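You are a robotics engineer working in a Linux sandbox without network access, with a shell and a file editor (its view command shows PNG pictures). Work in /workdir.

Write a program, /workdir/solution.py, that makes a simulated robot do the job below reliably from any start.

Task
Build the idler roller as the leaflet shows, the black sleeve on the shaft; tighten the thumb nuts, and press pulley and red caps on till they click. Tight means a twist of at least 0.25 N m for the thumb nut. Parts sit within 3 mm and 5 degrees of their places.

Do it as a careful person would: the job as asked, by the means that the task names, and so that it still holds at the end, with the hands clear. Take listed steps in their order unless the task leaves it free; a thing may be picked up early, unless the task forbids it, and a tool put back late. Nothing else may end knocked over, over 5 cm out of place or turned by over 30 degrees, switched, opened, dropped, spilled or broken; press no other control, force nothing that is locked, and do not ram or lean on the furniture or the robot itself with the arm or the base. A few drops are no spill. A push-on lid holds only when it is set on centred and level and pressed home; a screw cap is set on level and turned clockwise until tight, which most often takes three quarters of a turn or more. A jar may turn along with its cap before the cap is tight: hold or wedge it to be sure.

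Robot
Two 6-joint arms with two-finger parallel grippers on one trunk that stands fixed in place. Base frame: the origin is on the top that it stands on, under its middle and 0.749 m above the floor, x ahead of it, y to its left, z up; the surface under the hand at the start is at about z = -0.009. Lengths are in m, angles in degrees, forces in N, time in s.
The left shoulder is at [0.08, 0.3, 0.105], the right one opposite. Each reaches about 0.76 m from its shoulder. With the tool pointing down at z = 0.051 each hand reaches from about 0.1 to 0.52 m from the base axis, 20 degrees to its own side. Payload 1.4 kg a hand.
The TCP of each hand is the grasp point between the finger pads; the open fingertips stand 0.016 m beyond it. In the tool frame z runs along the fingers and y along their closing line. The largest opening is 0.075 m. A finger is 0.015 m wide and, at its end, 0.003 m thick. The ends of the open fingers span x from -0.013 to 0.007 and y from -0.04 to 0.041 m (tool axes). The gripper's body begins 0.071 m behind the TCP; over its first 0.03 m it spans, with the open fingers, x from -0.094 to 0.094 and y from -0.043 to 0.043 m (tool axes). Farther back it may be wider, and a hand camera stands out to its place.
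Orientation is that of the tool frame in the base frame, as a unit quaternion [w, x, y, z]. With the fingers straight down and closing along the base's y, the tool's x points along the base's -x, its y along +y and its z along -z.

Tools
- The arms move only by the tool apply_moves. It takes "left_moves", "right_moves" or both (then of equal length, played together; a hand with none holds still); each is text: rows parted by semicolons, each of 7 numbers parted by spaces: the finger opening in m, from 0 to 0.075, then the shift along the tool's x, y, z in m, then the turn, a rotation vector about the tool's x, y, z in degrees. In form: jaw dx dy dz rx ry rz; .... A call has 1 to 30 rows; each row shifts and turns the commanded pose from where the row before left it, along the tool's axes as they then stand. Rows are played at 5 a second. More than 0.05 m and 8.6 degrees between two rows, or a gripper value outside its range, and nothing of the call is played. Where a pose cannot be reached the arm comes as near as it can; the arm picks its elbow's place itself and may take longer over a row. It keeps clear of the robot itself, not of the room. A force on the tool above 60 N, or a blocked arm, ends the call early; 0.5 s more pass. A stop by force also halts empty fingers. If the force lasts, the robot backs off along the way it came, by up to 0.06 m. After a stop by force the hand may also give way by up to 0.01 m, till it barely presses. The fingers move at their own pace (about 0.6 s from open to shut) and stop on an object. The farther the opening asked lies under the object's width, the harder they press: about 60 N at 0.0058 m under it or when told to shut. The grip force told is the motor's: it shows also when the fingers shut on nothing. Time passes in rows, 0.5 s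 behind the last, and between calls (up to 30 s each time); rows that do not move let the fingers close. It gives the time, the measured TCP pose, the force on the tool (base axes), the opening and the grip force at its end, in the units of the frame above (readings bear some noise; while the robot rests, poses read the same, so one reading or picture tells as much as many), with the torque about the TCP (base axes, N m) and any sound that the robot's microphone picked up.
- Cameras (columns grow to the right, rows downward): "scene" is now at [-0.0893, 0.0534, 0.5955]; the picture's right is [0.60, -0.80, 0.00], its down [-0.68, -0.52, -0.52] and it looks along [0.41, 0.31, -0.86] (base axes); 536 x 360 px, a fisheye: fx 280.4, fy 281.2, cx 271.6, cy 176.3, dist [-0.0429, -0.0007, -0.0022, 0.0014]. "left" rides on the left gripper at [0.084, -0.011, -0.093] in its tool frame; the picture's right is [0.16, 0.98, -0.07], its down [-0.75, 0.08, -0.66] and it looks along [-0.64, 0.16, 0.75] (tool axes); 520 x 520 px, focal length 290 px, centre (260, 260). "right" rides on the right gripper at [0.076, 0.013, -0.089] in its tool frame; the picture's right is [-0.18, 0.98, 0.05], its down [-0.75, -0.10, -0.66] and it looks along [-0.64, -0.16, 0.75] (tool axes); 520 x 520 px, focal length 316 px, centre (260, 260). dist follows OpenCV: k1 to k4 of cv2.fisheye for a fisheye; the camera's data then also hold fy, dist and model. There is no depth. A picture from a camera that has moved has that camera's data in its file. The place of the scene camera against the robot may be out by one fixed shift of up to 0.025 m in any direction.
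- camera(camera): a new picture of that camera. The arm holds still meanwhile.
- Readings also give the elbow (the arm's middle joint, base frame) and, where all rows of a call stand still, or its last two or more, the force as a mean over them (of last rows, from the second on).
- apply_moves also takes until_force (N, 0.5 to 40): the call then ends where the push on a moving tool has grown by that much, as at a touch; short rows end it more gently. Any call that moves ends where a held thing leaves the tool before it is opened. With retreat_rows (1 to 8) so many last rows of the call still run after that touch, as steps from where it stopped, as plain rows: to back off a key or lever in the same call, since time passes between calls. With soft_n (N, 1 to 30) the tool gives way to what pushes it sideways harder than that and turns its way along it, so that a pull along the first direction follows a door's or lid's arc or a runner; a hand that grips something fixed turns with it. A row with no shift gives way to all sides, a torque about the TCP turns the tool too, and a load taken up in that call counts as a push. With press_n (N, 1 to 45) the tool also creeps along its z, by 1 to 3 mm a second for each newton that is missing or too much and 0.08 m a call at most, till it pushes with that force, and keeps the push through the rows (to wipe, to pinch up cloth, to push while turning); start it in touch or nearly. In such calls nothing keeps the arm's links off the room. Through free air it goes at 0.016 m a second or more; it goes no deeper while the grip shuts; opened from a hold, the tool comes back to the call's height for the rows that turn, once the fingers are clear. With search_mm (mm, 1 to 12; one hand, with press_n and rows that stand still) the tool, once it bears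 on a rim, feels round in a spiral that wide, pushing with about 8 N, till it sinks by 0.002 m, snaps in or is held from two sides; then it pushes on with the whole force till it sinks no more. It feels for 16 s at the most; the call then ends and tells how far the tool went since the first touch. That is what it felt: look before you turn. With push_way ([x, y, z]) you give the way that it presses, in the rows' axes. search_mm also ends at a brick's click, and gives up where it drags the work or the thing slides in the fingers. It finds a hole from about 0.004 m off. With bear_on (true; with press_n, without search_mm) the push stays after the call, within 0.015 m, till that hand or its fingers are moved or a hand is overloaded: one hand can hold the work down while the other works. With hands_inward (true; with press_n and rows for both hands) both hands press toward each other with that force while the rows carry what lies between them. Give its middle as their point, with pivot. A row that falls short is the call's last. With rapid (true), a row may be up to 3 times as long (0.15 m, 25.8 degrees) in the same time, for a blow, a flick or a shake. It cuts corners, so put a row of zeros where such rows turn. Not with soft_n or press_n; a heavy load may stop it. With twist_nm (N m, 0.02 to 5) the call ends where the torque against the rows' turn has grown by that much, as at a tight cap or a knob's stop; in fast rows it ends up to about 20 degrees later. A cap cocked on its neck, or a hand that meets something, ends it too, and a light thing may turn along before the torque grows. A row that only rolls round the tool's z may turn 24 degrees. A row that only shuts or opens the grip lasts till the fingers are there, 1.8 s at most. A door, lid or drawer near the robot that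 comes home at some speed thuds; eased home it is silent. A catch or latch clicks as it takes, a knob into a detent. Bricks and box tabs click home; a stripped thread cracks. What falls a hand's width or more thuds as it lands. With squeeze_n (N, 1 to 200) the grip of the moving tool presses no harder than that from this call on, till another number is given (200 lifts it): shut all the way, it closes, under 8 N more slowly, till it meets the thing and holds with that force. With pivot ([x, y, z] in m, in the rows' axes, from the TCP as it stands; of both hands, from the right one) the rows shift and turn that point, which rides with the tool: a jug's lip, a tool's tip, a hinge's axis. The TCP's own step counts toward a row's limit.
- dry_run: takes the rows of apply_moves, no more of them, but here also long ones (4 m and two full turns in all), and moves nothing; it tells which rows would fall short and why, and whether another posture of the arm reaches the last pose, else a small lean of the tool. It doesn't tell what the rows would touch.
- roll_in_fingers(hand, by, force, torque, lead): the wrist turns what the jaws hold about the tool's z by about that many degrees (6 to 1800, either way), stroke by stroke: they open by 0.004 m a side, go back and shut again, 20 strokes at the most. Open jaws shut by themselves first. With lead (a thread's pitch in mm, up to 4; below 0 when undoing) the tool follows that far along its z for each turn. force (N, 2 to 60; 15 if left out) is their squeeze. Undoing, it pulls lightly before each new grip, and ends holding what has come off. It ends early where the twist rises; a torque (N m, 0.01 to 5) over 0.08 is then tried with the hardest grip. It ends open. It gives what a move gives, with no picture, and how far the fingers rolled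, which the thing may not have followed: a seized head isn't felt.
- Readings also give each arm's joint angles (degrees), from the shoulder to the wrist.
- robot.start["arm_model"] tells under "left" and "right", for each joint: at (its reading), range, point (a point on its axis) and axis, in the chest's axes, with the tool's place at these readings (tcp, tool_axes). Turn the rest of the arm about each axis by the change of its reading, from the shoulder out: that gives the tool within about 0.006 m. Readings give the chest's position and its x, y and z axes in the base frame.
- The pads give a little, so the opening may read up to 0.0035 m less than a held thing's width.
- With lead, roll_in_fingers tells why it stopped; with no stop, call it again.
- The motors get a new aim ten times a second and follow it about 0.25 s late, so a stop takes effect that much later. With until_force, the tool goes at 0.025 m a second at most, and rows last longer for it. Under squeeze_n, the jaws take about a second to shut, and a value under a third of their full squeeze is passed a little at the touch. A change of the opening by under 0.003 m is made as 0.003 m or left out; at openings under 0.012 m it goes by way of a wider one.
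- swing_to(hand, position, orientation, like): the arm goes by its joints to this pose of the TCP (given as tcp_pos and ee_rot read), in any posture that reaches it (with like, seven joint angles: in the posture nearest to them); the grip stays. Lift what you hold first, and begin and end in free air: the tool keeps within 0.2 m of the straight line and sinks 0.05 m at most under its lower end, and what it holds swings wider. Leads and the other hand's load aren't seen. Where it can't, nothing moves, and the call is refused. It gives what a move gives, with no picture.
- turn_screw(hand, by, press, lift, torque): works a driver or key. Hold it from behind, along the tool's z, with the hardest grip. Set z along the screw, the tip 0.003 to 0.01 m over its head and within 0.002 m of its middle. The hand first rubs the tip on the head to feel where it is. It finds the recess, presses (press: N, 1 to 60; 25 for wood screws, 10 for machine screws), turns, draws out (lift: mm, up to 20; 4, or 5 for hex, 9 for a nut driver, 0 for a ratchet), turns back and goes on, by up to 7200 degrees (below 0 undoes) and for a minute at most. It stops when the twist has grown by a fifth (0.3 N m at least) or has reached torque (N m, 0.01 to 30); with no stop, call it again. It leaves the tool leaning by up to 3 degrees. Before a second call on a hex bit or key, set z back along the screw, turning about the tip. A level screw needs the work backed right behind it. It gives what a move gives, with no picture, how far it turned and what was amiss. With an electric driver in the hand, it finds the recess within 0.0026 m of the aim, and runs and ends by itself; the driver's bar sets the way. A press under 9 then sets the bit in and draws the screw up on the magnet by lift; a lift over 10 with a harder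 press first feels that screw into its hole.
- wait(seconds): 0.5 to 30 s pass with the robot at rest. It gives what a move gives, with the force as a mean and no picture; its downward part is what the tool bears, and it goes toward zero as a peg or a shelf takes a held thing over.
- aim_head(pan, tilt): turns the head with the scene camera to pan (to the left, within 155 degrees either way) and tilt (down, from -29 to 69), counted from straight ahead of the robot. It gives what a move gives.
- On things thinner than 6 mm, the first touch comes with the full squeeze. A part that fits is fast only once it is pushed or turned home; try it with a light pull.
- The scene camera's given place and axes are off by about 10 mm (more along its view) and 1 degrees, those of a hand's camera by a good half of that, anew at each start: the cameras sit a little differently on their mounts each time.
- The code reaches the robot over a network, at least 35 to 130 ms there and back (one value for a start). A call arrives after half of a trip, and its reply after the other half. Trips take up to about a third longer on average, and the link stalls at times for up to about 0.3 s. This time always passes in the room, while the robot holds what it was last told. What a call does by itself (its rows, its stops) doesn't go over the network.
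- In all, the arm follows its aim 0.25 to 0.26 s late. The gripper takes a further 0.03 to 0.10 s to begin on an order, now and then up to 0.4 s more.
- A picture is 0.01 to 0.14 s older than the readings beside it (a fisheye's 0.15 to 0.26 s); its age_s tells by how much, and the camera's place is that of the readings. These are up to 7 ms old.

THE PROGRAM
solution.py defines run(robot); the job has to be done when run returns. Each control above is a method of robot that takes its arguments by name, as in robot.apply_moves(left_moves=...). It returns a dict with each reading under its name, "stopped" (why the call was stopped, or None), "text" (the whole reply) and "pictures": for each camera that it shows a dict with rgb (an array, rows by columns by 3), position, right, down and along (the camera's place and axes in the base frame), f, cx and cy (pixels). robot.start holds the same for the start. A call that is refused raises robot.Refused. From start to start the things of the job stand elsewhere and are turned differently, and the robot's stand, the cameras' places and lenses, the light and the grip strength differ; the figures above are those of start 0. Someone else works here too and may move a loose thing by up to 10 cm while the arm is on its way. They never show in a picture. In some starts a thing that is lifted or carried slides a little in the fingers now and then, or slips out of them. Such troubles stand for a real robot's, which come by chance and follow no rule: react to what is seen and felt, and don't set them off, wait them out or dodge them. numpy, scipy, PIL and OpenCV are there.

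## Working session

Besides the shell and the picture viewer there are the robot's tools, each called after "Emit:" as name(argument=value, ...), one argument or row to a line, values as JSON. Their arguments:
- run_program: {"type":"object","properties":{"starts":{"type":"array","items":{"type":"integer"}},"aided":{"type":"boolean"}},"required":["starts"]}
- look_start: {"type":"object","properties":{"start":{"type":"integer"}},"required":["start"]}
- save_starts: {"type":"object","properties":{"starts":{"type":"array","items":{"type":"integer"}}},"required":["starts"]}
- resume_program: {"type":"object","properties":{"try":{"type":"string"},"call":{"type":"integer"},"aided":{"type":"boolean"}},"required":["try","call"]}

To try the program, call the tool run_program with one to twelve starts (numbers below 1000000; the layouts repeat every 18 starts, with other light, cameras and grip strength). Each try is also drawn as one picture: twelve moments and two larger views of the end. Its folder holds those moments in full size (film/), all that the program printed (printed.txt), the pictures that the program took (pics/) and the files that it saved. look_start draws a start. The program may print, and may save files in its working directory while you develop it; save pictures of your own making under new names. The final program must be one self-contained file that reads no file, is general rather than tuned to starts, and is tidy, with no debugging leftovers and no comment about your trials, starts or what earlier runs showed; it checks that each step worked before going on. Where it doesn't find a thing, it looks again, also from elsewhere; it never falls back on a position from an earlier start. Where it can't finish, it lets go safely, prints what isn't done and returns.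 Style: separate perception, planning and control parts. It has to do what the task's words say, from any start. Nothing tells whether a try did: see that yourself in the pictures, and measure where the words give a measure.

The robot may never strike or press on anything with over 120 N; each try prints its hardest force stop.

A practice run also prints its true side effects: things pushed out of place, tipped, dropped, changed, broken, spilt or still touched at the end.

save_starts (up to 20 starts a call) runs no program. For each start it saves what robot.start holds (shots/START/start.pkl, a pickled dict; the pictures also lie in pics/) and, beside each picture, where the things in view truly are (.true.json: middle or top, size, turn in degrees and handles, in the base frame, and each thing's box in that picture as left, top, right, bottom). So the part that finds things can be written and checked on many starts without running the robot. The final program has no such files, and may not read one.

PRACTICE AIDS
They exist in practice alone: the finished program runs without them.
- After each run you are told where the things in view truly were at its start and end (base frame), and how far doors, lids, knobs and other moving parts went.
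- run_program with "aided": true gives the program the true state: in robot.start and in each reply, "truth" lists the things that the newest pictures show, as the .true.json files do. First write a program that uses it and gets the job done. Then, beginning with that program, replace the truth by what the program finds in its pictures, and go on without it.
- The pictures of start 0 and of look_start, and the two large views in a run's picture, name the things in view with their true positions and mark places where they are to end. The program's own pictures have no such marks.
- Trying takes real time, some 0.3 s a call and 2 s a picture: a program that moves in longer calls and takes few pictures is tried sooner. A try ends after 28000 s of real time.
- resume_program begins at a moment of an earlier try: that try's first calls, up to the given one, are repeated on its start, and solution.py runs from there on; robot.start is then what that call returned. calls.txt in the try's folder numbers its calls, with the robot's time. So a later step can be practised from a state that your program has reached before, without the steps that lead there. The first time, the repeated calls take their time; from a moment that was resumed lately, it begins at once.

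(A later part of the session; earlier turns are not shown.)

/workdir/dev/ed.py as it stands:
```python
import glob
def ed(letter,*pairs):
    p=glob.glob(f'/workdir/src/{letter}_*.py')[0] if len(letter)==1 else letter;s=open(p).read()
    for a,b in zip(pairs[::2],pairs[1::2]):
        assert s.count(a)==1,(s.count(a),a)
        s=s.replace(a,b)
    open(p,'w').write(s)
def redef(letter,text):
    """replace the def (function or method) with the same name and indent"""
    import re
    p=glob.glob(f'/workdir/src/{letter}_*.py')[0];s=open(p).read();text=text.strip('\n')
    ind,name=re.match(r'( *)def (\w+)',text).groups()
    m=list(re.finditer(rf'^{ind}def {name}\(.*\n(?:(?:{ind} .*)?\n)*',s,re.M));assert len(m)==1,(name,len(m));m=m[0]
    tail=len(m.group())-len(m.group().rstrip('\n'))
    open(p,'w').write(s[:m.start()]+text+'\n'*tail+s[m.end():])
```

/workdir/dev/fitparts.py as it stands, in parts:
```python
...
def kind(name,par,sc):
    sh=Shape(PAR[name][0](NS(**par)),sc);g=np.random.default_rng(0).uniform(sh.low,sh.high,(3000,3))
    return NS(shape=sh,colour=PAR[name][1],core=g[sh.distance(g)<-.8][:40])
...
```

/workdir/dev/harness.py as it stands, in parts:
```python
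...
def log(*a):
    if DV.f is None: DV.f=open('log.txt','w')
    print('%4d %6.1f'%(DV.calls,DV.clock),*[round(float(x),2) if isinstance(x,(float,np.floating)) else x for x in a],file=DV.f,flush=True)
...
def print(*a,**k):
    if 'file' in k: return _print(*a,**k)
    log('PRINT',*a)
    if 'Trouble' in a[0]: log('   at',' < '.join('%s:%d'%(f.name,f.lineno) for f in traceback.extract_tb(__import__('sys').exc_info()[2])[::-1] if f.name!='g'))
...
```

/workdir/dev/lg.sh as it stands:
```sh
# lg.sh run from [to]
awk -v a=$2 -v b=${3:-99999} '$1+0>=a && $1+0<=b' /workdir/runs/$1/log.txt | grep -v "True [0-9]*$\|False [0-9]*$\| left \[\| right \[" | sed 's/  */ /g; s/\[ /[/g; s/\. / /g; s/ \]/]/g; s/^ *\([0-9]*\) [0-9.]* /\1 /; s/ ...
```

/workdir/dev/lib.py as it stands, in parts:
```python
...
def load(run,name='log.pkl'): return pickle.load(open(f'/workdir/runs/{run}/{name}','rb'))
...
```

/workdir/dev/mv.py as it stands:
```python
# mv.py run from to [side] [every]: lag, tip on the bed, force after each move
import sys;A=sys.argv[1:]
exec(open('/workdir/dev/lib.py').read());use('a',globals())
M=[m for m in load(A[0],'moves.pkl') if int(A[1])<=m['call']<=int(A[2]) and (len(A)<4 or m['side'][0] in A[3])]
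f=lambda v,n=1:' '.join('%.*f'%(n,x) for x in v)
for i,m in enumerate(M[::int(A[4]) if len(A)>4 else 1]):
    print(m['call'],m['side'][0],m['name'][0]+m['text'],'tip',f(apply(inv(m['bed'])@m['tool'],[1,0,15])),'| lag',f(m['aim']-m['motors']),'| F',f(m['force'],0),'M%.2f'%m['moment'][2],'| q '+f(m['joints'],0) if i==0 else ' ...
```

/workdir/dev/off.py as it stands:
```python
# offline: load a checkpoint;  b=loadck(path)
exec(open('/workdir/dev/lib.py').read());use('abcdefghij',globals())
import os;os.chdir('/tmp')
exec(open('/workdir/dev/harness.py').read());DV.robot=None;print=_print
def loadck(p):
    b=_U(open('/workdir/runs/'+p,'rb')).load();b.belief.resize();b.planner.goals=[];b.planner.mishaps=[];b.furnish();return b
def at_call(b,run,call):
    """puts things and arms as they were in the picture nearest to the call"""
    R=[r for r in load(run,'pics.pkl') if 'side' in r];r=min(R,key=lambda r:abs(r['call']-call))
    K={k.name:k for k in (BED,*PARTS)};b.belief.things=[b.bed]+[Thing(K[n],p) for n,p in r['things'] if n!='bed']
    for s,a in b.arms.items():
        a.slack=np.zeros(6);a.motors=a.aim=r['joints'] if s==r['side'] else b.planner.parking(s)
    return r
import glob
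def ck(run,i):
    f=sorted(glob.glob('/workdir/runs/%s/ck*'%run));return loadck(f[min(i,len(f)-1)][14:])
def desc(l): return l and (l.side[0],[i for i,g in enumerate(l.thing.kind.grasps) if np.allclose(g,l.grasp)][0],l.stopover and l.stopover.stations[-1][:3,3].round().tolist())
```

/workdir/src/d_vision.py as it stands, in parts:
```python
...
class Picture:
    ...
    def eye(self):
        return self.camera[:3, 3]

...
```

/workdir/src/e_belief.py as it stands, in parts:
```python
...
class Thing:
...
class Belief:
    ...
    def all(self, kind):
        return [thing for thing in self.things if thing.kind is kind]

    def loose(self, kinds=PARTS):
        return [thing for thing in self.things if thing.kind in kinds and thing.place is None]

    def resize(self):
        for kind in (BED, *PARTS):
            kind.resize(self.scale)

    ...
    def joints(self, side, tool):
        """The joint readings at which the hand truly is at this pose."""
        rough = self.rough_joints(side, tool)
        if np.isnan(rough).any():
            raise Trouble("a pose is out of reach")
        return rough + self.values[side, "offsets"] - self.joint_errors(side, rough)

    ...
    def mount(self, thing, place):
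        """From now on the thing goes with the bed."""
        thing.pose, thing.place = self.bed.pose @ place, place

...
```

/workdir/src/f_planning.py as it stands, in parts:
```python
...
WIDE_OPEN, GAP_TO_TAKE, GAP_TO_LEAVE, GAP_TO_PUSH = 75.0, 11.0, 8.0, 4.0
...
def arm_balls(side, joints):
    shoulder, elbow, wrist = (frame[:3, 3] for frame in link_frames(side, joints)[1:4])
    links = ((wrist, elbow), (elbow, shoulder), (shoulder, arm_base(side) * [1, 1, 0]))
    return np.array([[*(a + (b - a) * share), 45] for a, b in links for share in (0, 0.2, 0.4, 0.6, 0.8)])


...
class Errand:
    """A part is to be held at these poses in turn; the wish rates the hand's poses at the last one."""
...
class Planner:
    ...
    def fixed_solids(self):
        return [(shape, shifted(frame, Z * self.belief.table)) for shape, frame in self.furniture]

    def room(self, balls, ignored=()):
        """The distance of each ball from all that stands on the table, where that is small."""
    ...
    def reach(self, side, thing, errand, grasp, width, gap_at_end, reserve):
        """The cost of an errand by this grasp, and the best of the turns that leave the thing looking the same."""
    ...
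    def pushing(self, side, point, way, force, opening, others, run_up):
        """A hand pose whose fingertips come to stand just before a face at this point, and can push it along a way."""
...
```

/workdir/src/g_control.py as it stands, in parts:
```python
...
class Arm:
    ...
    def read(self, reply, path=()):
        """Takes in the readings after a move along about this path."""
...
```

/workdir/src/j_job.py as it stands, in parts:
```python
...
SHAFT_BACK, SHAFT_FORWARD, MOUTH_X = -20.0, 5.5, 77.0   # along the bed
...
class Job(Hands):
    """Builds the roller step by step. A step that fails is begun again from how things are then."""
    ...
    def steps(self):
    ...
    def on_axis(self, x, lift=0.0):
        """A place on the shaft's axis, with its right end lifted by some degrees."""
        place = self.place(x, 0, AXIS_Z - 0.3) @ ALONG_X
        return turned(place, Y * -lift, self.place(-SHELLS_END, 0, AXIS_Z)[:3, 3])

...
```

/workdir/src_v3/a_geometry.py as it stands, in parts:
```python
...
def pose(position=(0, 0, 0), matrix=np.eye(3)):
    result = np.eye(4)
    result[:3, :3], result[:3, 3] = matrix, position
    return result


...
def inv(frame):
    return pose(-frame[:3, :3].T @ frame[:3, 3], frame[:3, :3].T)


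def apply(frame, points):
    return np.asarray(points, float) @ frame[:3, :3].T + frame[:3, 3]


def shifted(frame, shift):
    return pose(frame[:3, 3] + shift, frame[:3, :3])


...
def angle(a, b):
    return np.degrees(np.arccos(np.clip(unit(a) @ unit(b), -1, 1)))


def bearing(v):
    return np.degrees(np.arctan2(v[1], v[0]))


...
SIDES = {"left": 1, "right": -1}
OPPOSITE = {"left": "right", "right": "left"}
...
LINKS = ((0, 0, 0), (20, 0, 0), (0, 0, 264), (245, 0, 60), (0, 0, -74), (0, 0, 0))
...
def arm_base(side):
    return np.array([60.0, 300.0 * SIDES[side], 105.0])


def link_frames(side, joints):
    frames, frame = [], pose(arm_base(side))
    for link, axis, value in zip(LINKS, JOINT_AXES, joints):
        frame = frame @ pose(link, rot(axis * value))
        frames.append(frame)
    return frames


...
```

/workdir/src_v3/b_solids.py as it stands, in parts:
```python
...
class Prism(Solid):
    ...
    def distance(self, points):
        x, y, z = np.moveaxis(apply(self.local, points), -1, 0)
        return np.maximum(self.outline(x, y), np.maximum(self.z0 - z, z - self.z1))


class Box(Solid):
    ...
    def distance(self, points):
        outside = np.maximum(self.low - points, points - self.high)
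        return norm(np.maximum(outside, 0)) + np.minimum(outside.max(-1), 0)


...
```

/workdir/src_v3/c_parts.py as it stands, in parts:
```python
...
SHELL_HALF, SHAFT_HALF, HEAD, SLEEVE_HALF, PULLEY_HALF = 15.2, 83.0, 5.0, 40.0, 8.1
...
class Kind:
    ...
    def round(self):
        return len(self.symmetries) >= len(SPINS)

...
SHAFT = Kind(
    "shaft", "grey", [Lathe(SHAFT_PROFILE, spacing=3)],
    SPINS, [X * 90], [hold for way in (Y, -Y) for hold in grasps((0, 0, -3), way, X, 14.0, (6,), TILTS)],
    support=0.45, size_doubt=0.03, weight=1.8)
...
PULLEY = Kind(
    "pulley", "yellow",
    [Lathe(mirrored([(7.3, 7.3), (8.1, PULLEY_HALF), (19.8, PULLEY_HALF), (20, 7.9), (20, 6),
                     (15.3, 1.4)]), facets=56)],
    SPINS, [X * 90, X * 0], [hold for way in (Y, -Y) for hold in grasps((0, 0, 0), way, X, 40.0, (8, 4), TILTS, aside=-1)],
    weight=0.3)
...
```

```bash
cd /workdir && cat > /tmp/t53.py <<'EOF'
exec(open('/workdir/dev/off.py').read())
run='058_start92';b=ck(run,3);M={m['call']:m for m in load(run,'moves.pkl') if m['side']=='left'}
print('bed',b.bed.pose[:3,3],bearing(b.bed.pose[:,0]),'leaflet',b.planner.fixed_solids()[0][1][:3,3],bearing(b.planner.fixed_solids()[0][1][:,0]))
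for c in (242,243,245,247,249,324,499,501,503,505):
    if c not in M: continue
    q=M[c]['joints'];B=arm_balls('left',q+b.belief.values['left','offsets'])
    print(c,q.round(),'wrist',B[0,:3].round(),'elbow',B[5,:3].round(),b.planner.room(B)[:8].round())
MR={m['call']:m for m in load(run,'moves.pkl') if m['side']=='right'}
for c in (243,324,499):
    k=max(x for x in MR if x<=c);q=MR[k]['joints'];B=arm_balls('right',q+b.belief.values['right','offsets']);print(c,q.round(),'wrist',B[0,:3].round(),'elbow',B[5,:3].round())
EOF
python /tmp/t53.py; grep -c "leant" runs/05[0-8]*/log.txt | grep -v ":0"; ls runs/058_start92/film; grep -n "^ *\(243\|324\|499\)\b" runs/058_start92/calls.txt | cut -c1-60
```

```text
bed [ 365.63 -161.6    -6.85] -102.77206066388692 leaflet [ 662.17 -110.91   -6.87] -78.77206063549681
242 [-26.  32. -23. -34. -61.  16.] wrist [434. 115. 340.] elbow [209. 227. 325.] [344. 308. 274. 245. 221. 203. 196. 192.]
243 [-26.  51. -24. -35. -62.  17.] wrist [483.  89. 202.] elbow [265. 198. 266.] [ 61. 348. 313. 280. 250. 226. 209. 197.]
245 [-26.  52. -22. -37. -60.  17.] wrist [483.  89. 188.] elbow [267. 196. 263.] [ 57. 348. 313. 280. 251. 227. 210. 198.]
247 [-27.  53. -22. -37. -60.  20.] wrist [480.  81. 184.] elbow [267. 192. 261.] [ 60. 344. 309. 277. 248. 224. 207. 195.]
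249 [-28.  53. -22. -39. -59.  21.] wrist [477.  77. 183.] elbow [266. 190. 261.] [ 63. 341. 306. 274. 245. 222. 205. 194.]
324 [-26.  52. -22. -38. -65.   1.] wrist [483.  90. 191.] elbow [267. 197. 264.] [ 58. 349. 313. 281. 251. 227. 210. 198.]
499 [-28.  54. -20. -47. -70.  13.] wrist [476.  77. 168.] elbow [268. 189. 257.] [ 60. 340. 306. 274. 246. 222. 205. 194.]
501 [-28.  54. -18. -51. -70.  14.] wrist [473.  78. 162.] elbow [268. 189. 257.] [ 60. 339. 305. 273. 246. 222. 205. 194.]
503 [-28.  54. -17. -53. -70.  16.] wrist [468.  74. 155.] elbow [266. 186. 257.] [ 63. 333. 300. 269. 242. 219. 203. 192.]
505 [-29.  54. -16. -52. -70.  17.] wrist [466.  71. 153.] elbow [266. 184. 257.] [ 65. 331. 298. 268. 241. 218. 202. 191.]
243 [ -0.   4.  30. -36.  20.  74.] wrist [ 336. -304.  275.] elbow [ 102. -301.  368.]
324 [  5.   5.  28. -37.  20.  68.] wrist [ 340. -279.  278.] elbow [ 105. -297.  368.]
499 [ 13.  -2.  18. -29.  -0.  15.] wrist [ 318. -243.  355.] elbow [  72. -297.  369.]
runs/051_start70/log.txt:1
runs/054_start72/log.txt:1
runs/054_start84/log.txt:2
runs/058_start92/log.txt:7
00_0s.png
01_65s.png
02_120s.png
03_261s.png
04_404s.png
05_703s.png
06_866s.png
07_1187s.png
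08_1460s.png
09_2002s.png
10_2337s.png
11_2711s.png
243:243 377.5 s apply_moves
324:324 486.9 s apply_moves
499:499 752.8 s apply_moves
```

```bash
cd /workdir && python - <<'EOF'
import cv2,glob,numpy as np
a=cv2.imread('runs/058_start92/film/04_404s.png');print(a.shape)
s=sorted(glob.glob('runs/058_start92/pics/*scene*.png'));print(s)
b=cv2.imread(s[-1]);b=cv2.resize(b,None,fx=a.shape[0]/b.shape[0],fy=a.shape[0]/b.shape[0])
cv2.imwrite('v/a.png',np.hstack([a,b]))
EOF
grep -h "leant" runs/051_start70/log.txt runs/054_start72/log.txt runs/054_start84/log.txt | cut -c1-150
```

```text
(400, 640, 3)
['runs/058_start92/pics/000_scene.png', 'runs/058_start92/pics/021_scene.png', 'runs/058_start92/pics/023_scene.png']
   3    3.6   >> apply_moves {} the right forearm leant on something, up to 21 N | stops so far: 1 | stopped in row 7 (right hand): the arm was blocke
 449  656.2   >> apply_moves {} the right forearm leant on something, up to 6 N
1344 2175.6   >> apply_moves {} the right upper arm leant on something, up to 6 N
1442 2329.1   >> apply_moves {} the right upper arm leant on something, up to 8 N | heard: thud
```

View /workdir/v/a.png

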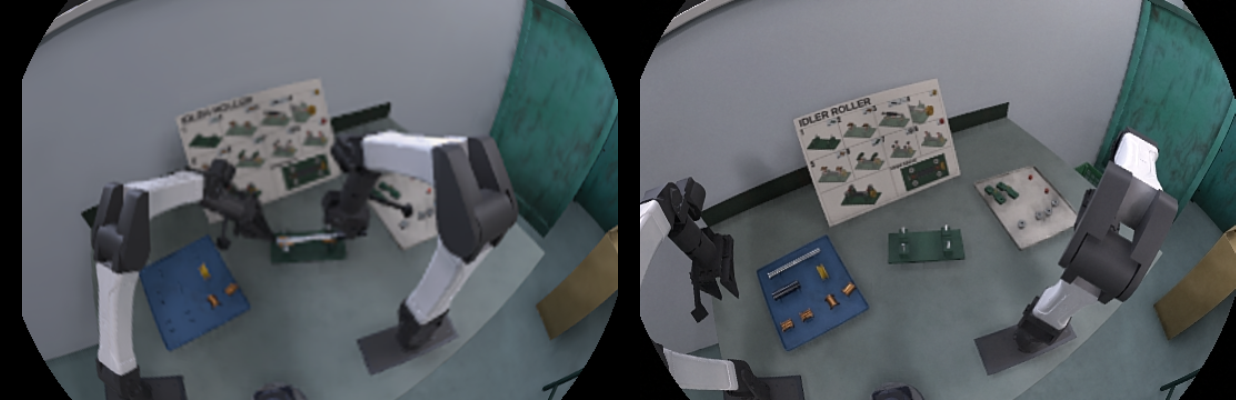

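```bash
cd /workdir && cat > /tmp/t54.py <<'EOF'
exec(open('/workdir/dev/off.py').read())
for d in sorted(glob.glob('/workdir/runs/05[458]*')):
    run=d[14:];b=ck(run,1);M=load(run,'moves.pkl');lean={int(l[:4]) for l in open(d+'/log.txt',errors='ignore') if 'leant' in l}
    shape,F=b.planner.fixed_solids()[0];o=[]
    for m in M:
        if m['call']<60: continue
        q=m['joints']+b.belief.values[m['side'],'offsets'];p=apply(link_frames(m['side'],q)[3],[(68,0,-74)])
        o.append((round(float(shape.distance(apply(inv(F),p))[0]-38)),m['call'],m['side'][0]+'L'*(m['call'] in lean)))
    print(run,sorted(o)[:12:3] if min(o)[0]<25 else min(o),[x for x in o if 'L' in x[2]])
EOF
python /tmp/t54.py | cut -c1-250 | awk '{ if (length($0)>42) print }'
```

```text
054_start72 [(-17, 473, 'r'), (-15, 453, 'r'), (-15, 467, 'r'), (-14, 457, 'r')] [(-15, 449, 'rL')]
054_start74 [(9, 365, 'l'), (18, 371, 'l'), (19, 369, 'l'), (21, 381, 'l')] []
054_start83 [(-4, 133, 'r'), (-1, 143, 'r'), (6, 138, 'r'), (9, 146, 'r')] []
054_start84 [(13, 134, 'r'), (16, 542, 'r'), (17, 533, 'r'), (17, 544, 'r')] [(201, 1344, 'rL'), (219, 1442, 'rL')]
055_start72 [(-22, 413, 'r'), (-20, 428, 'r'), (-19, 421, 'r'), (-19, 424, 'r')] []
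055_start73 [(14, 534, 'l'), (16, 533, 'l'), (23, 727, 'l'), (25, 638, 'l')] []
055_start81 [(0, 660, 'r'), (5, 666, 'r'), (5, 669, 'r'), (5, 672, 'r')] []
055_start83 [(3, 233, 'r'), (5, 569, 'r'), (7, 567, 'r'), (9, 615, 'r')] []
055_start88 [(16, 360, 'l'), (20, 356, 'l'), (24, 474, 'r'), (25, 1212, 'r')] []
055_start89 [(8, 439, 'r'), (16, 448, 'r'), (17, 446, 'r'), (17, 451, 'r')] []
058_start102 [(17, 145, 'r'), (27, 148, 'r'), (30, 143, 'r'), (31, 527, 'r')] []
058_start106 [(7, 520, 'r'), (17, 754, 'l'), (19, 624, 'l'), (21, 643, 'l')] []
058_start92 [(-16, 245, 'lL'), (-15, 501, 'lL'), (-12, 247, 'lL'), (-11, 293, 'l')] [(-12, 243, 'lL'), (-16, 245, 'lL'), (-12, 247, 'lL'), (-16, 324, 'lL'), (-14, 499, 'lL'), (-15, 501, 'lL'), (-10, 503, 'lL')]
058_start99 [(7, 473, 'r'), (11, 481, 'r'), (12, 483, 'r'), (13, 485, 'r')] []
```

```bash
cd /workdir && ls dev; ls -t /tmp/t*.py | head -30 | tr '\n' ' '; grep -l "pushing" /tmp/t*.py dev/*.py; for d in runs/05[458]*; do s=${d##*start}; echo -n "$((s%18)):${d:5:3}_$s($(ls $d/ck* | wc -l)) "; done
```

```text
base0.py
bedfits.pkl
bedmv.py
clicks.py
collect007.py
conv007.py
ed.py
eng0.py
fing.pkl
fitbed.py
fitbed2.py
fitfing.py
fitfing2.py
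fitfing3.py
fitfing4.py
fitparts.py
harness.py
kin0.py
kinerr.py
kinerr2.py
kinpool.py
layouts.pkl
ld.py
lg.sh
lib.py
mv.py
nud.py
nuts.py
obs.pkl
off.py
opts.py
s2.sh
show.py
slips.py
sum.sh
testdet.py
testhead.py
topview.py
tru.py
truehand.py
tw.py
tw2.py
views.pkl
world.py
x0.py
x1.py
x2.py
x3.py
x4.py
x4a.py
x5.py
x6.py
x7.py
x8.py
x9.py
x_dry.py
/tmp/t54.py /tmp/t53.py /tmp/t52.py /tmp/t51.py /tmp/t50.py /tmp/t44.py /tmp/t43.py /tmp/t42.py /tmp/t41.py /tmp/t40.py /tmp/t31.py /tmp/t35.py /tmp/t34.py /tmp/t33.py /tmp/t32.py /tmp/t30.py /tmp/t25.py /tmp/t24.py /tmp/t23.py /tmp/t22.py /tmp/t21.py /tmp/t20.py /tmp/t17.py /tmp/t16.py /tmp/t15.py /tmp/t14.py /tmp/t13.py /tmp/t19.py /tmp/t18.py /tmp/t12.py /tmp/t11.py
/tmp/t12.py
dev/x4a.py
dev/x5.py
dev/x7.py
dev/x8.py
dev/x9.py
0:054_72(10) 1:054_73(4) 2:054_74(17) 3:054_75(5) 4:054_76(14) 6:054_78(16) 8:054_80(17) 9:054_81(4) 10:054_82(17) 11:054_83(7) 12:054_84(15) 16:054_88(3) 0:055_72(17) 1:055_73(17) 3:055_75(10) 4:055_76(16) 5:055_77(18) 6:055_78(17) 7:055_79(16) 9:055_81(16) 11:055_83(17) 13:055_85(17) 16:055_88(19) 17:055_89(17) 10:058_100(16) 12:058_102(11) 14:058_104(16) 15:058_105(16) 16:058_106(7) 3:058_75(16) 7:058_79(16) 2:058_92(16) 4:058_94(4) 6:058_96(16) 8:058_98(16) 9:058_99(7) 
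```

```bash
cd /workdir && cat > dev/feas.py <<'EOF'
# feas.py RUNPREFIX: offline feasibility of every placing, push and nut stroke
exec(open('/workdir/dev/off.py').read())
class Done(Exception): pass
def ending(b,kind,places,sides=tuple(SIDES),wish=Errand.wish):
    e=Errand([b.bed.pose@p for p in places],sides,wish);t=(b.belief.loose([kind]) or [Thing(kind,np.eye(4))])[0]
    for res in (4,1):
        o=[(*b.planner.reach(s,t,e,g,w,GAP_TO_LEAVE,res),s,g,w) for s in sides for g,w in zip(kind.grasps,kind.widths)]
        o=[x for x in o if x[1] is not None]
        if o: break
    OUT.append('%s%d%s'%(kind.name.split()[-1][:2],len(o),'!'*(res==1)))
    if not o: raise Done
    c,spin,s,g,w=min(o,key=lambda x:x[0]);return b.arms[s],t,np.array(places)@spin,g,w
def setarm(b,a,tool): a.slack=np.zeros(6);a.motors=a.aim=b.belief.joints(a.side,tool)
def push(b,side,point,way,force,opening,others,run_up,tag):
    T=b.planner.pushing(side,point,way,force,opening,[b.arms[OPPOSITE[side]].joints,*others],run_up)
    OUT.append(tag+('-NONE' if T is None else '%d'%angle(T[:3,2],way)))
    if T is None: raise Done
    setarm(b,b.arms[side],T)
def fetch(b,*a,**k): ending(b,*a,**k);raise Done
def thread(b,kind,half,later,wish):
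    outside = b.on_axis(SHAFT_FORWARD + SHAFT_HALF + half + 5)
    places = [shifted(b.on_axis(MOUTH_X + half), Z * 45), shifted(outside, Z * 35), outside, b.on_axis(MOUTH_X + half)]
    a,t,(_,over,outside,ready,*later),g,w=ending(b,kind,places+later,('right',),wish)
    setarm(b,a,b.bed.pose@outside@g);a.width=w;sh=b.belief.all(SHAFT)[0];b.belief.mount(sh,b.on_axis(SHAFT_FORWARD));way=b.bed.pose[:3,0]
    others=[b.belief.joints('right',b.bed.pose@shifted(p,X*25.5)@g) for p in later];head=apply(sh.pose,-Z*SHAFT_HALF*b.belief.scale)
    push(b,'left',head,way,10,0,others,25,'L')
    if kind is PULLEY:
        b.belief.mount(t,b.on_axis(MOUTH_X+PULLEY_HALF));setarm(b,a,shifted(b.bed.pose@later[0]@g,Z*35))
        push(b,'left',head,way,51,0,[],3,'L');b.arms['left'].width=0
        push(b,'right',apply(t.pose,(0,2,PULLEY_HALF)),-way,51,20,[],0,'R')
    raise Done
Job.fetch=fetch;Job.thread=thread;Job.inspect=lambda *a:0
_bs=Job.best_stroke
def bs(b,*a):
    r=_bs(b,*a);OUT.append('[%d/%d]'%(len(r[2]),angle(r[1][:3,2],-Z)+.5));return r
Job.best_stroke=bs
for d in sorted(glob.glob('/workdir/runs/'+sys.argv[1]+'*')):
    run=d[14:];OUT=[];cks={}
    for i in range(len(glob.glob(d+'/ck*'))): cks[ck(run,i).dev_done]=i
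    for i in range(1,16):
        if i not in cks: continue
        b=ck(run,cks[i]);b.retrying=False;b.vain_presses=0
        if len(cks)>16 and i>5 and i+1 in cks: b=ck(run,cks[i+1]);b.retrying=False
        for s,a in b.arms.items(): a.slack=np.zeros(6);a.motors=a.aim=b.planner.parkings[s]
        try: list(b.steps())[i][1]()
        except Done: pass
        except Trouble as e: OUT.append('TROUBLE')
    print(run[:3],run[9:].rjust(3),' '.join(OUT),flush=True)
EOF
python dev/feas.py 058 > /tmp/f058a & python dev/feas.py 055 > /tmp/f055a; wait
cat > /tmp/e5.py <<'EOF'
exec(open('/workdir/dev/ed.py').read())
redef('f','''
def arm_balls(side, joints):
    """Balls that stand for the arm, from the motor that juts out of its wrist down to its foot."""
    frames = link_frames(side, joints)
    shoulder, elbow, wrist = (frame[:3, 3] for frame in frames[1:4])
    links = ((wrist, elbow), (elbow, shoulder), (shoulder, arm_base(side) * [1, 1, 0]))
    return np.array([[*apply(frames[3], (68, 0, LINKS[4][2])), 34]]
                    + [[*(a + (b - a) * share), 45] for a, b in links for share in (0, 0.2, 0.4, 0.6, 0.8)])
''')
EOF
python /tmp/e5.py; python dev/feas.py 058 > /tmp/f058b & python dev/feas.py 055 > /tmp/f055b; wait; cat /tmp/f058a; diff /tmp/f058a /tmp/f058b; diff /tmp/f055a /tmp/f055b
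```

```text
058 100 sh49 sh23 sh18 sl12 L44 pu8 L44 L26 R51 sh2 sh4 ca29 ca14 [29/0] nu1 [29/0] nu1 [29/0] nu1 [29/0] nu1 ca34 ca25
058 102 sh7 sh37 sh16 sl19 L36 pu12 L36 L31 R54 sh2 sh3 ca4 ca28 [29/10] nu1 [11/30] nu1
058 104 sh21 sh38 sh18 sl16 L41 pu9 L41 L38 R55 sh1 sh3 ca14 ca26 [29/0] nu1 [29/0] nu1 [29/0] nu1 [29/0] nu1 ca23 ca31
058 105 sh42 sh18 sh16 sl14 L44 pu8 L44 L31 R51 sh1 sh4 ca32 ca12 [29/0] nu1 [29/0] nu1 [29/0] nu1 [29/0] nu1 ca30 ca19
058 106 sh47 sh18 sh16 sl13 L64 pu9 L64 L65 R48 sh1 sh1
058  75 sh45 sh44 sh16 sl20 L54 pu10 L59 L45 R48 sh3 sh4 ca34 ca30 [29/0] nu1 [29/0] nu1 [29/0] nu1 [29/0] nu1 ca39 ca36
058  79 sh46 sh33 sh19 sl15 L31 pu10 L31 L29 R51 sh3 sh4 ca34 ca20 [29/0] nu1 [29/0] nu1 [29/0] nu1 [29/0] nu1 ca38 ca31
058  92 sh24 sh30 sh16 sl23 L31 pu12 L31 L22 R55 sh2 sh3 ca12 ca22 [29/0] nu1 [29/0] nu1 [29/0] nu1 [29/0] nu1 ca26 ca33
058  94 sh44 sh36 sh16 sl18 L41
058  96 sh44 sh36 sh21 sl16 L31 pu10 L31 L22 R48 sh3 sh5 ca32 ca20 [29/0] nu1 [29/0] nu1 [29/0] nu1 [29/0] nu1 ca38 ca34
058  98 sh38 sh40 sh17 sl18 L34 pu11 L34 L35 R48 sh3 sh4 ca32 ca24 [29/0] nu1 [29/0] nu1 [29/0] nu1 [29/0] nu1 ca38 ca36
058  99 sh28 sh20 sh21 sl9 L52 pu8 L52 L41 R58 sh2 sh1
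2c2
< 058 102 sh7 sh37 sh16 sl19 L36 pu12 L36 L31 R54 sh2 sh3 ca4 ca28 [29/10] nu1 [11/30] nu1
---
> 058 102 sh7 sh37 sh16 sl19 L36 pu12 L36 L31 R54 sh2 sh3 ca4 ca26 [29/10] nu1 [11/30] nu1
8c8
< 058  92 sh24 sh30 sh16 sl23 L31 pu12 L31 L22 R55 sh2 sh3 ca12 ca22 [29/0] nu1 [29/0] nu1 [29/0] nu1 [29/0] nu1 ca26 ca33
---
> 058  92 sh24 sh30 sh16 sl23 L35 pu12 L34 L24 R55 sh2 sh3 ca12 ca22 [29/0] nu1 [29/0] nu1 [29/0] nu1 [29/0] nu1 ca26 ca33
1,2c1,2
< 055  72 sh21 sh20 sh19 sl9 L52 pu8 L64 L41 R61 sh2 sh2 ca12 ca12 [29/0] nu1 [29/0] nu1 [29/0] nu1 [29/0] nu1 ca30 ca24
< 055  73 sh20 sh21 sh13 sl5! L61 pu8 L61 L35 R40 sh2 sh2 ca12 ca14 [29/0] nu1 [29/0] nu1 [29/0] nu1 [29/0] nu1 ca22 ca20
---
> 055  72 sh21 sh20 sh19 sl9 L52 pu8 L64 L41 R54 sh2 sh2 ca12 ca12 [29/0] nu1 [29/0] nu1 [29/0] nu1 [29/0] nu1 ca30 ca24
> 055  73 sh19 sh18 sh13 sl5! L61 pu8 L61 L35 R40 sh2 sh2 ca12 ca14 [29/0] nu1 [29/0] nu1 [29/0] nu1 [29/0] nu1 ca22 ca20
9c9
< 055  83 sh21 sh31 sh21 sl15 L41 pu9 L41 L41 R57 sh3 sh3 ca11 ca18 [29/0] nu1 [29/0] nu1 [29/0] nu1 [29/0] nu1 ca22 ca29
---
> 055  83 sh19 sh31 sh21 sl15 L41 pu9 L41 L41 R57 sh3 sh3 ca11 ca18 [29/0] nu1 [29/0] nu1 [29/0] nu1 [29/0] nu1 ca22 ca29
12c12
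< 055  89 sh36 sh20 sh18 sl10 L41 pu8 L41 L35 R51 sh1 sh3 ca20 ca12 [29/0] nu1 [29/0] nu1 [29/0] nu1 [29/0] nu1 ca29 ca23
---
> 055  89 sh36 sh19 sh18 sl10 L41 pu8 L41 L35 R51 sh1 sh3 ca20 ca12 [29/0] nu1 [29/0] nu1 [29/0] nu1 [29/0] nu1 ca29 ca23
```

```bash
cd /workdir && grep "Trouble\|LEG\|RESULT\|INSPECT\|PRESS\|heard\|FOUND" runs/058_start92/log.txt | awk '$1>290 && $1<830' | cut -c1-130; python - <<'EOF'
import pickle,glob,numpy as np
for d in sorted(glob.glob('runs/058*')+glob.glob('runs/055*')):
    R=pickle.load(open(d+'/pics.pkl','rb'));p=[t for r in R for t in r['truth'] if t['name']=='belt pulley'];b=[t for r in R for t in r['truth'] if t['name']=='bearing bed'][0]
    print(d[14:],(p[0]['yaw']-b['yaw'])%360,p[0]['tilt'],'end',(p[-1]['yaw']-b['yaw'])%360,p[-1]['tilt'],end=' | ')
print(p[0])
EOF
```

```text
 292  432.9 == RESULT 4 True she[-52.2   0.2  26. ]/0 she[52.2 -0.2 26. ]/0 sha[-19.4  -0.   33. ]/90 sle[-1.  -0.2 32. ]/90 bed [
 292  432.9  LEG pulley [349.  97.  17.] right [28] None
 324  486.9 PRINT Trouble with the pulley: stopped in row 6 (left hand): the arm was blocked; the commanded pose is now the measur
 354  532.2  FOUND_AT pulley False
 368  555.3  INSPECT pulley [346. 114.  12.] [ 0.08 -0.32 -0.95] 0.9 True
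 368  555.3  LEG pulley [346. 114.  12.] left [0] [150. -30.  13.]
 391  585.3  LEG pulley [148. -25.  12.] right [28] None
 480  714.2  PRESS 45 False [-0.8  4.9 -1.8]
 484  720.8 PRINT Trouble with the pulley: the pulley did not click.
 496  742.1  FOUND_AT pulley True
 536  801.3  PRESS 45 False [-0.7  2.6 -3.8]
 540  807.6 PRINT Trouble with the pulley: the pulley did not click.
 550  826.9  LEG pulley [ 352. -234.   26.] right [32] None
 613  920.1 PRINT Trouble with the pulley: the pulley does not go onto the shaft.
 634  956.0  FOUND_AT pulley False
 634  956.0  LEG pulley [143. -24.  12.] right [24] None
 710 1063.0   >> apply_moves {} heard: snap
 711 1066.0  PRESS 24 True [ 1.8  3.5 -1.1]
 715 1072.5 == RESULT 5 True she[-52.2   0.2  26. ]/0 she[52.   0.8 26. ]/0 sha[ 5.1  0.1 33. ]/90 sle[ 0.  0. 32.]/90 pul[78.6  0
 715 1072.5  LEG shell [275.  86.   5.] left [27] [210. -60.  -6.]
 741 1107.4  LEG shell [210. -61.   0.] right [33] None
 770 1149.2 == RESULT 6 True she[-52.2   0.2  26. ]/0 she[52.   0.8 26. ]/0 she[52.   0.8 40. ]/180 sha[ 5.1  0.1 33. ]/90 sle[ 0.
 770 1149.2  LEG shell [299.  42.   4.] right [33] None
 796 1178.4 == RESULT 7 True she[-52.2   0.2  26. ]/0 she[52.   0.8 26. ]/0 she[52.   0.8 40. ]/180 she[-52.2   0.2  40. ]/180 sha
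 796 1178.4  LEG bearing cap [ 482. -447.    9.] right [9] None
 822 1210.1 == RESULT 8 True she[-52.2   0.2  26. ]/0 she[52.   0.8 26. ]/0 she[52.   0.8 40. ]/180 she[-52.2   0.2  40. ]/180 sha
 822 1210.1  LEG bearing cap [ 477. -402.    9.] right [9] None
72 103.0 90 end 270.0 90 | 73 272.0 90 end 90.0 90 | 75 80.0 90 end 270.0 90 | 76 97.0 90 end 270.0 90 | 77 84.0 90 end 258.0 90 | 78 96.0 90 end 91.0 90 | 79 77.0 90 end 270.0 90 | 81 86.0 90 end 270.0 90 | 83 258.0 90 end 90.0 90 | 85 86.0 90 end 90.0 90 | 88 105.0 90 end 90.0 90 | 89 92.0 90 end 90.0 90 | 100 88.0 90 end 270.0 90 | 102 111.0 90 end 154.0 90 | 104 93.0 90 end 90.0 90 | 105 90.0 90 end 46.0 90 | 106 105.0 90 end 270.0 90 | 75 80.0 90 end 271.0 90 | 79 77.0 90 end 90.0 90 | 92 121.0 90 end 271.0 90 | 94 97.0 90 end 97.0 90 | 96 96.0 90 end 90.0 90 | 98 95.0 90 end 90.0 90 | 99 86.0 90 end 90.0 90 | {'name': 'belt pulley', 'centre': [0.545, 0.326, 0.015], 'size': [0.037, 0.037, 0.015], 'yaw': -33.0, 'tilt': 90, 'foot_top_z': [-0.006, 0.035]}
```

```bash
cd /workdir && W=260 sh dev/lg.sh 058_start102 354 358 | grep -v " bed " | head -8; python dev/mv.py 058_start102 350 358; W=150 sh dev/lg.sh 058_start104 640 663 | grep -v " bed \|ramp" | tail -8
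```

```text
354 settle True 3 [-0.4 -0.1 0.5 -0.3 -0.5 -0]
355 settle True 1 [-0 -0.4 0.4 -0.6 -0.5 -0.4]
357 >> apply_moves {} right hand out of reach, approached as far as the arm can: row 13 (row 13: the arm would meet the robot's body; short by 0.001 m and 5.0 degrees)
357 PRINT Trouble with the pulley: a pose was out of reach.
357 at call:1893 < call:3056 < play:1903 < play:1772 < follow:1775 < travel:1979 < touch:2495 < press_pulley:2761 < fit_pulley:2738 < persist:2574
350 l aJ tip -78.9 -2.1 33.3 | lag -0.2 1.4 -1.2 -0.9 0.6 0.6 | F -3 4 1 M-0.05 | q -46 40 2 -74 -55 42
352 l aJ tip -77.9 -0.4 32.7 | lag -0.2 1.3 -1.0 -0.6 0.8 0.8 | F -4 3 1 M-0.06 
353 l aJ tip -79.2 -2.7 31.3 | lag -0.2 1.2 -0.9 0.3 0.8 0.8 | F -3 4 0 M-0.03 
354 l aJ tip -78.5 -1.5 31.8 | lag -0.1 1.2 -0.9 -1.1 -1.3 -0.7 | F -3 2 1 M0.05 
355 l aJ tip -72.6 -1.2 32.3 | lag -0.4 1.2 -0.9 -1.1 0.5 0.6 | F -2 4 1 M-0.03 
356 r s tip 76.4 -0.5 60.5 | lag -0.0 -0.7 -1.0 0.6 0.2 -0.0 | F 0 -0 -2 M-0.01 
357 r aJ tip 100.1 -17.8 75.8 | lag 0.0 0.0 0.0 0.0 0.0 0.0 | F -1 1 1 M0.07 
358 l aJ tip -72.5 -0.8 32.2 | lag -0.4 1.2 -0.9 -1.0 0.5 0.6 | F -2 3 -0 M-0.02 
647 settle True 1 [0.2 -0.2 -0.9 0.1 0.6 -0.2]
648 bearing cap s0.76 v0.88 [0.1 0 0.1 0.1 -0.3 0] m2
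648 bearing cap s0.77 v0.88 [0.2 0.1 0.1 0.2 -0.6 -0] m0
648 TRUTH bearing cap [58 1 78.] 90.0 1 belief [57.5 0.6 78.3]
649 lower True [-0.4 -0.9 0.1 -0.9 0.7 -0.1]
662 lower False [-2 -0 2.4 -0.7 0.3 0.2]
662 PRINT Trouble with the right bearing cap: the cap does not go down on the shell.
662 at set_on_cap:2808 < persist:2574
```

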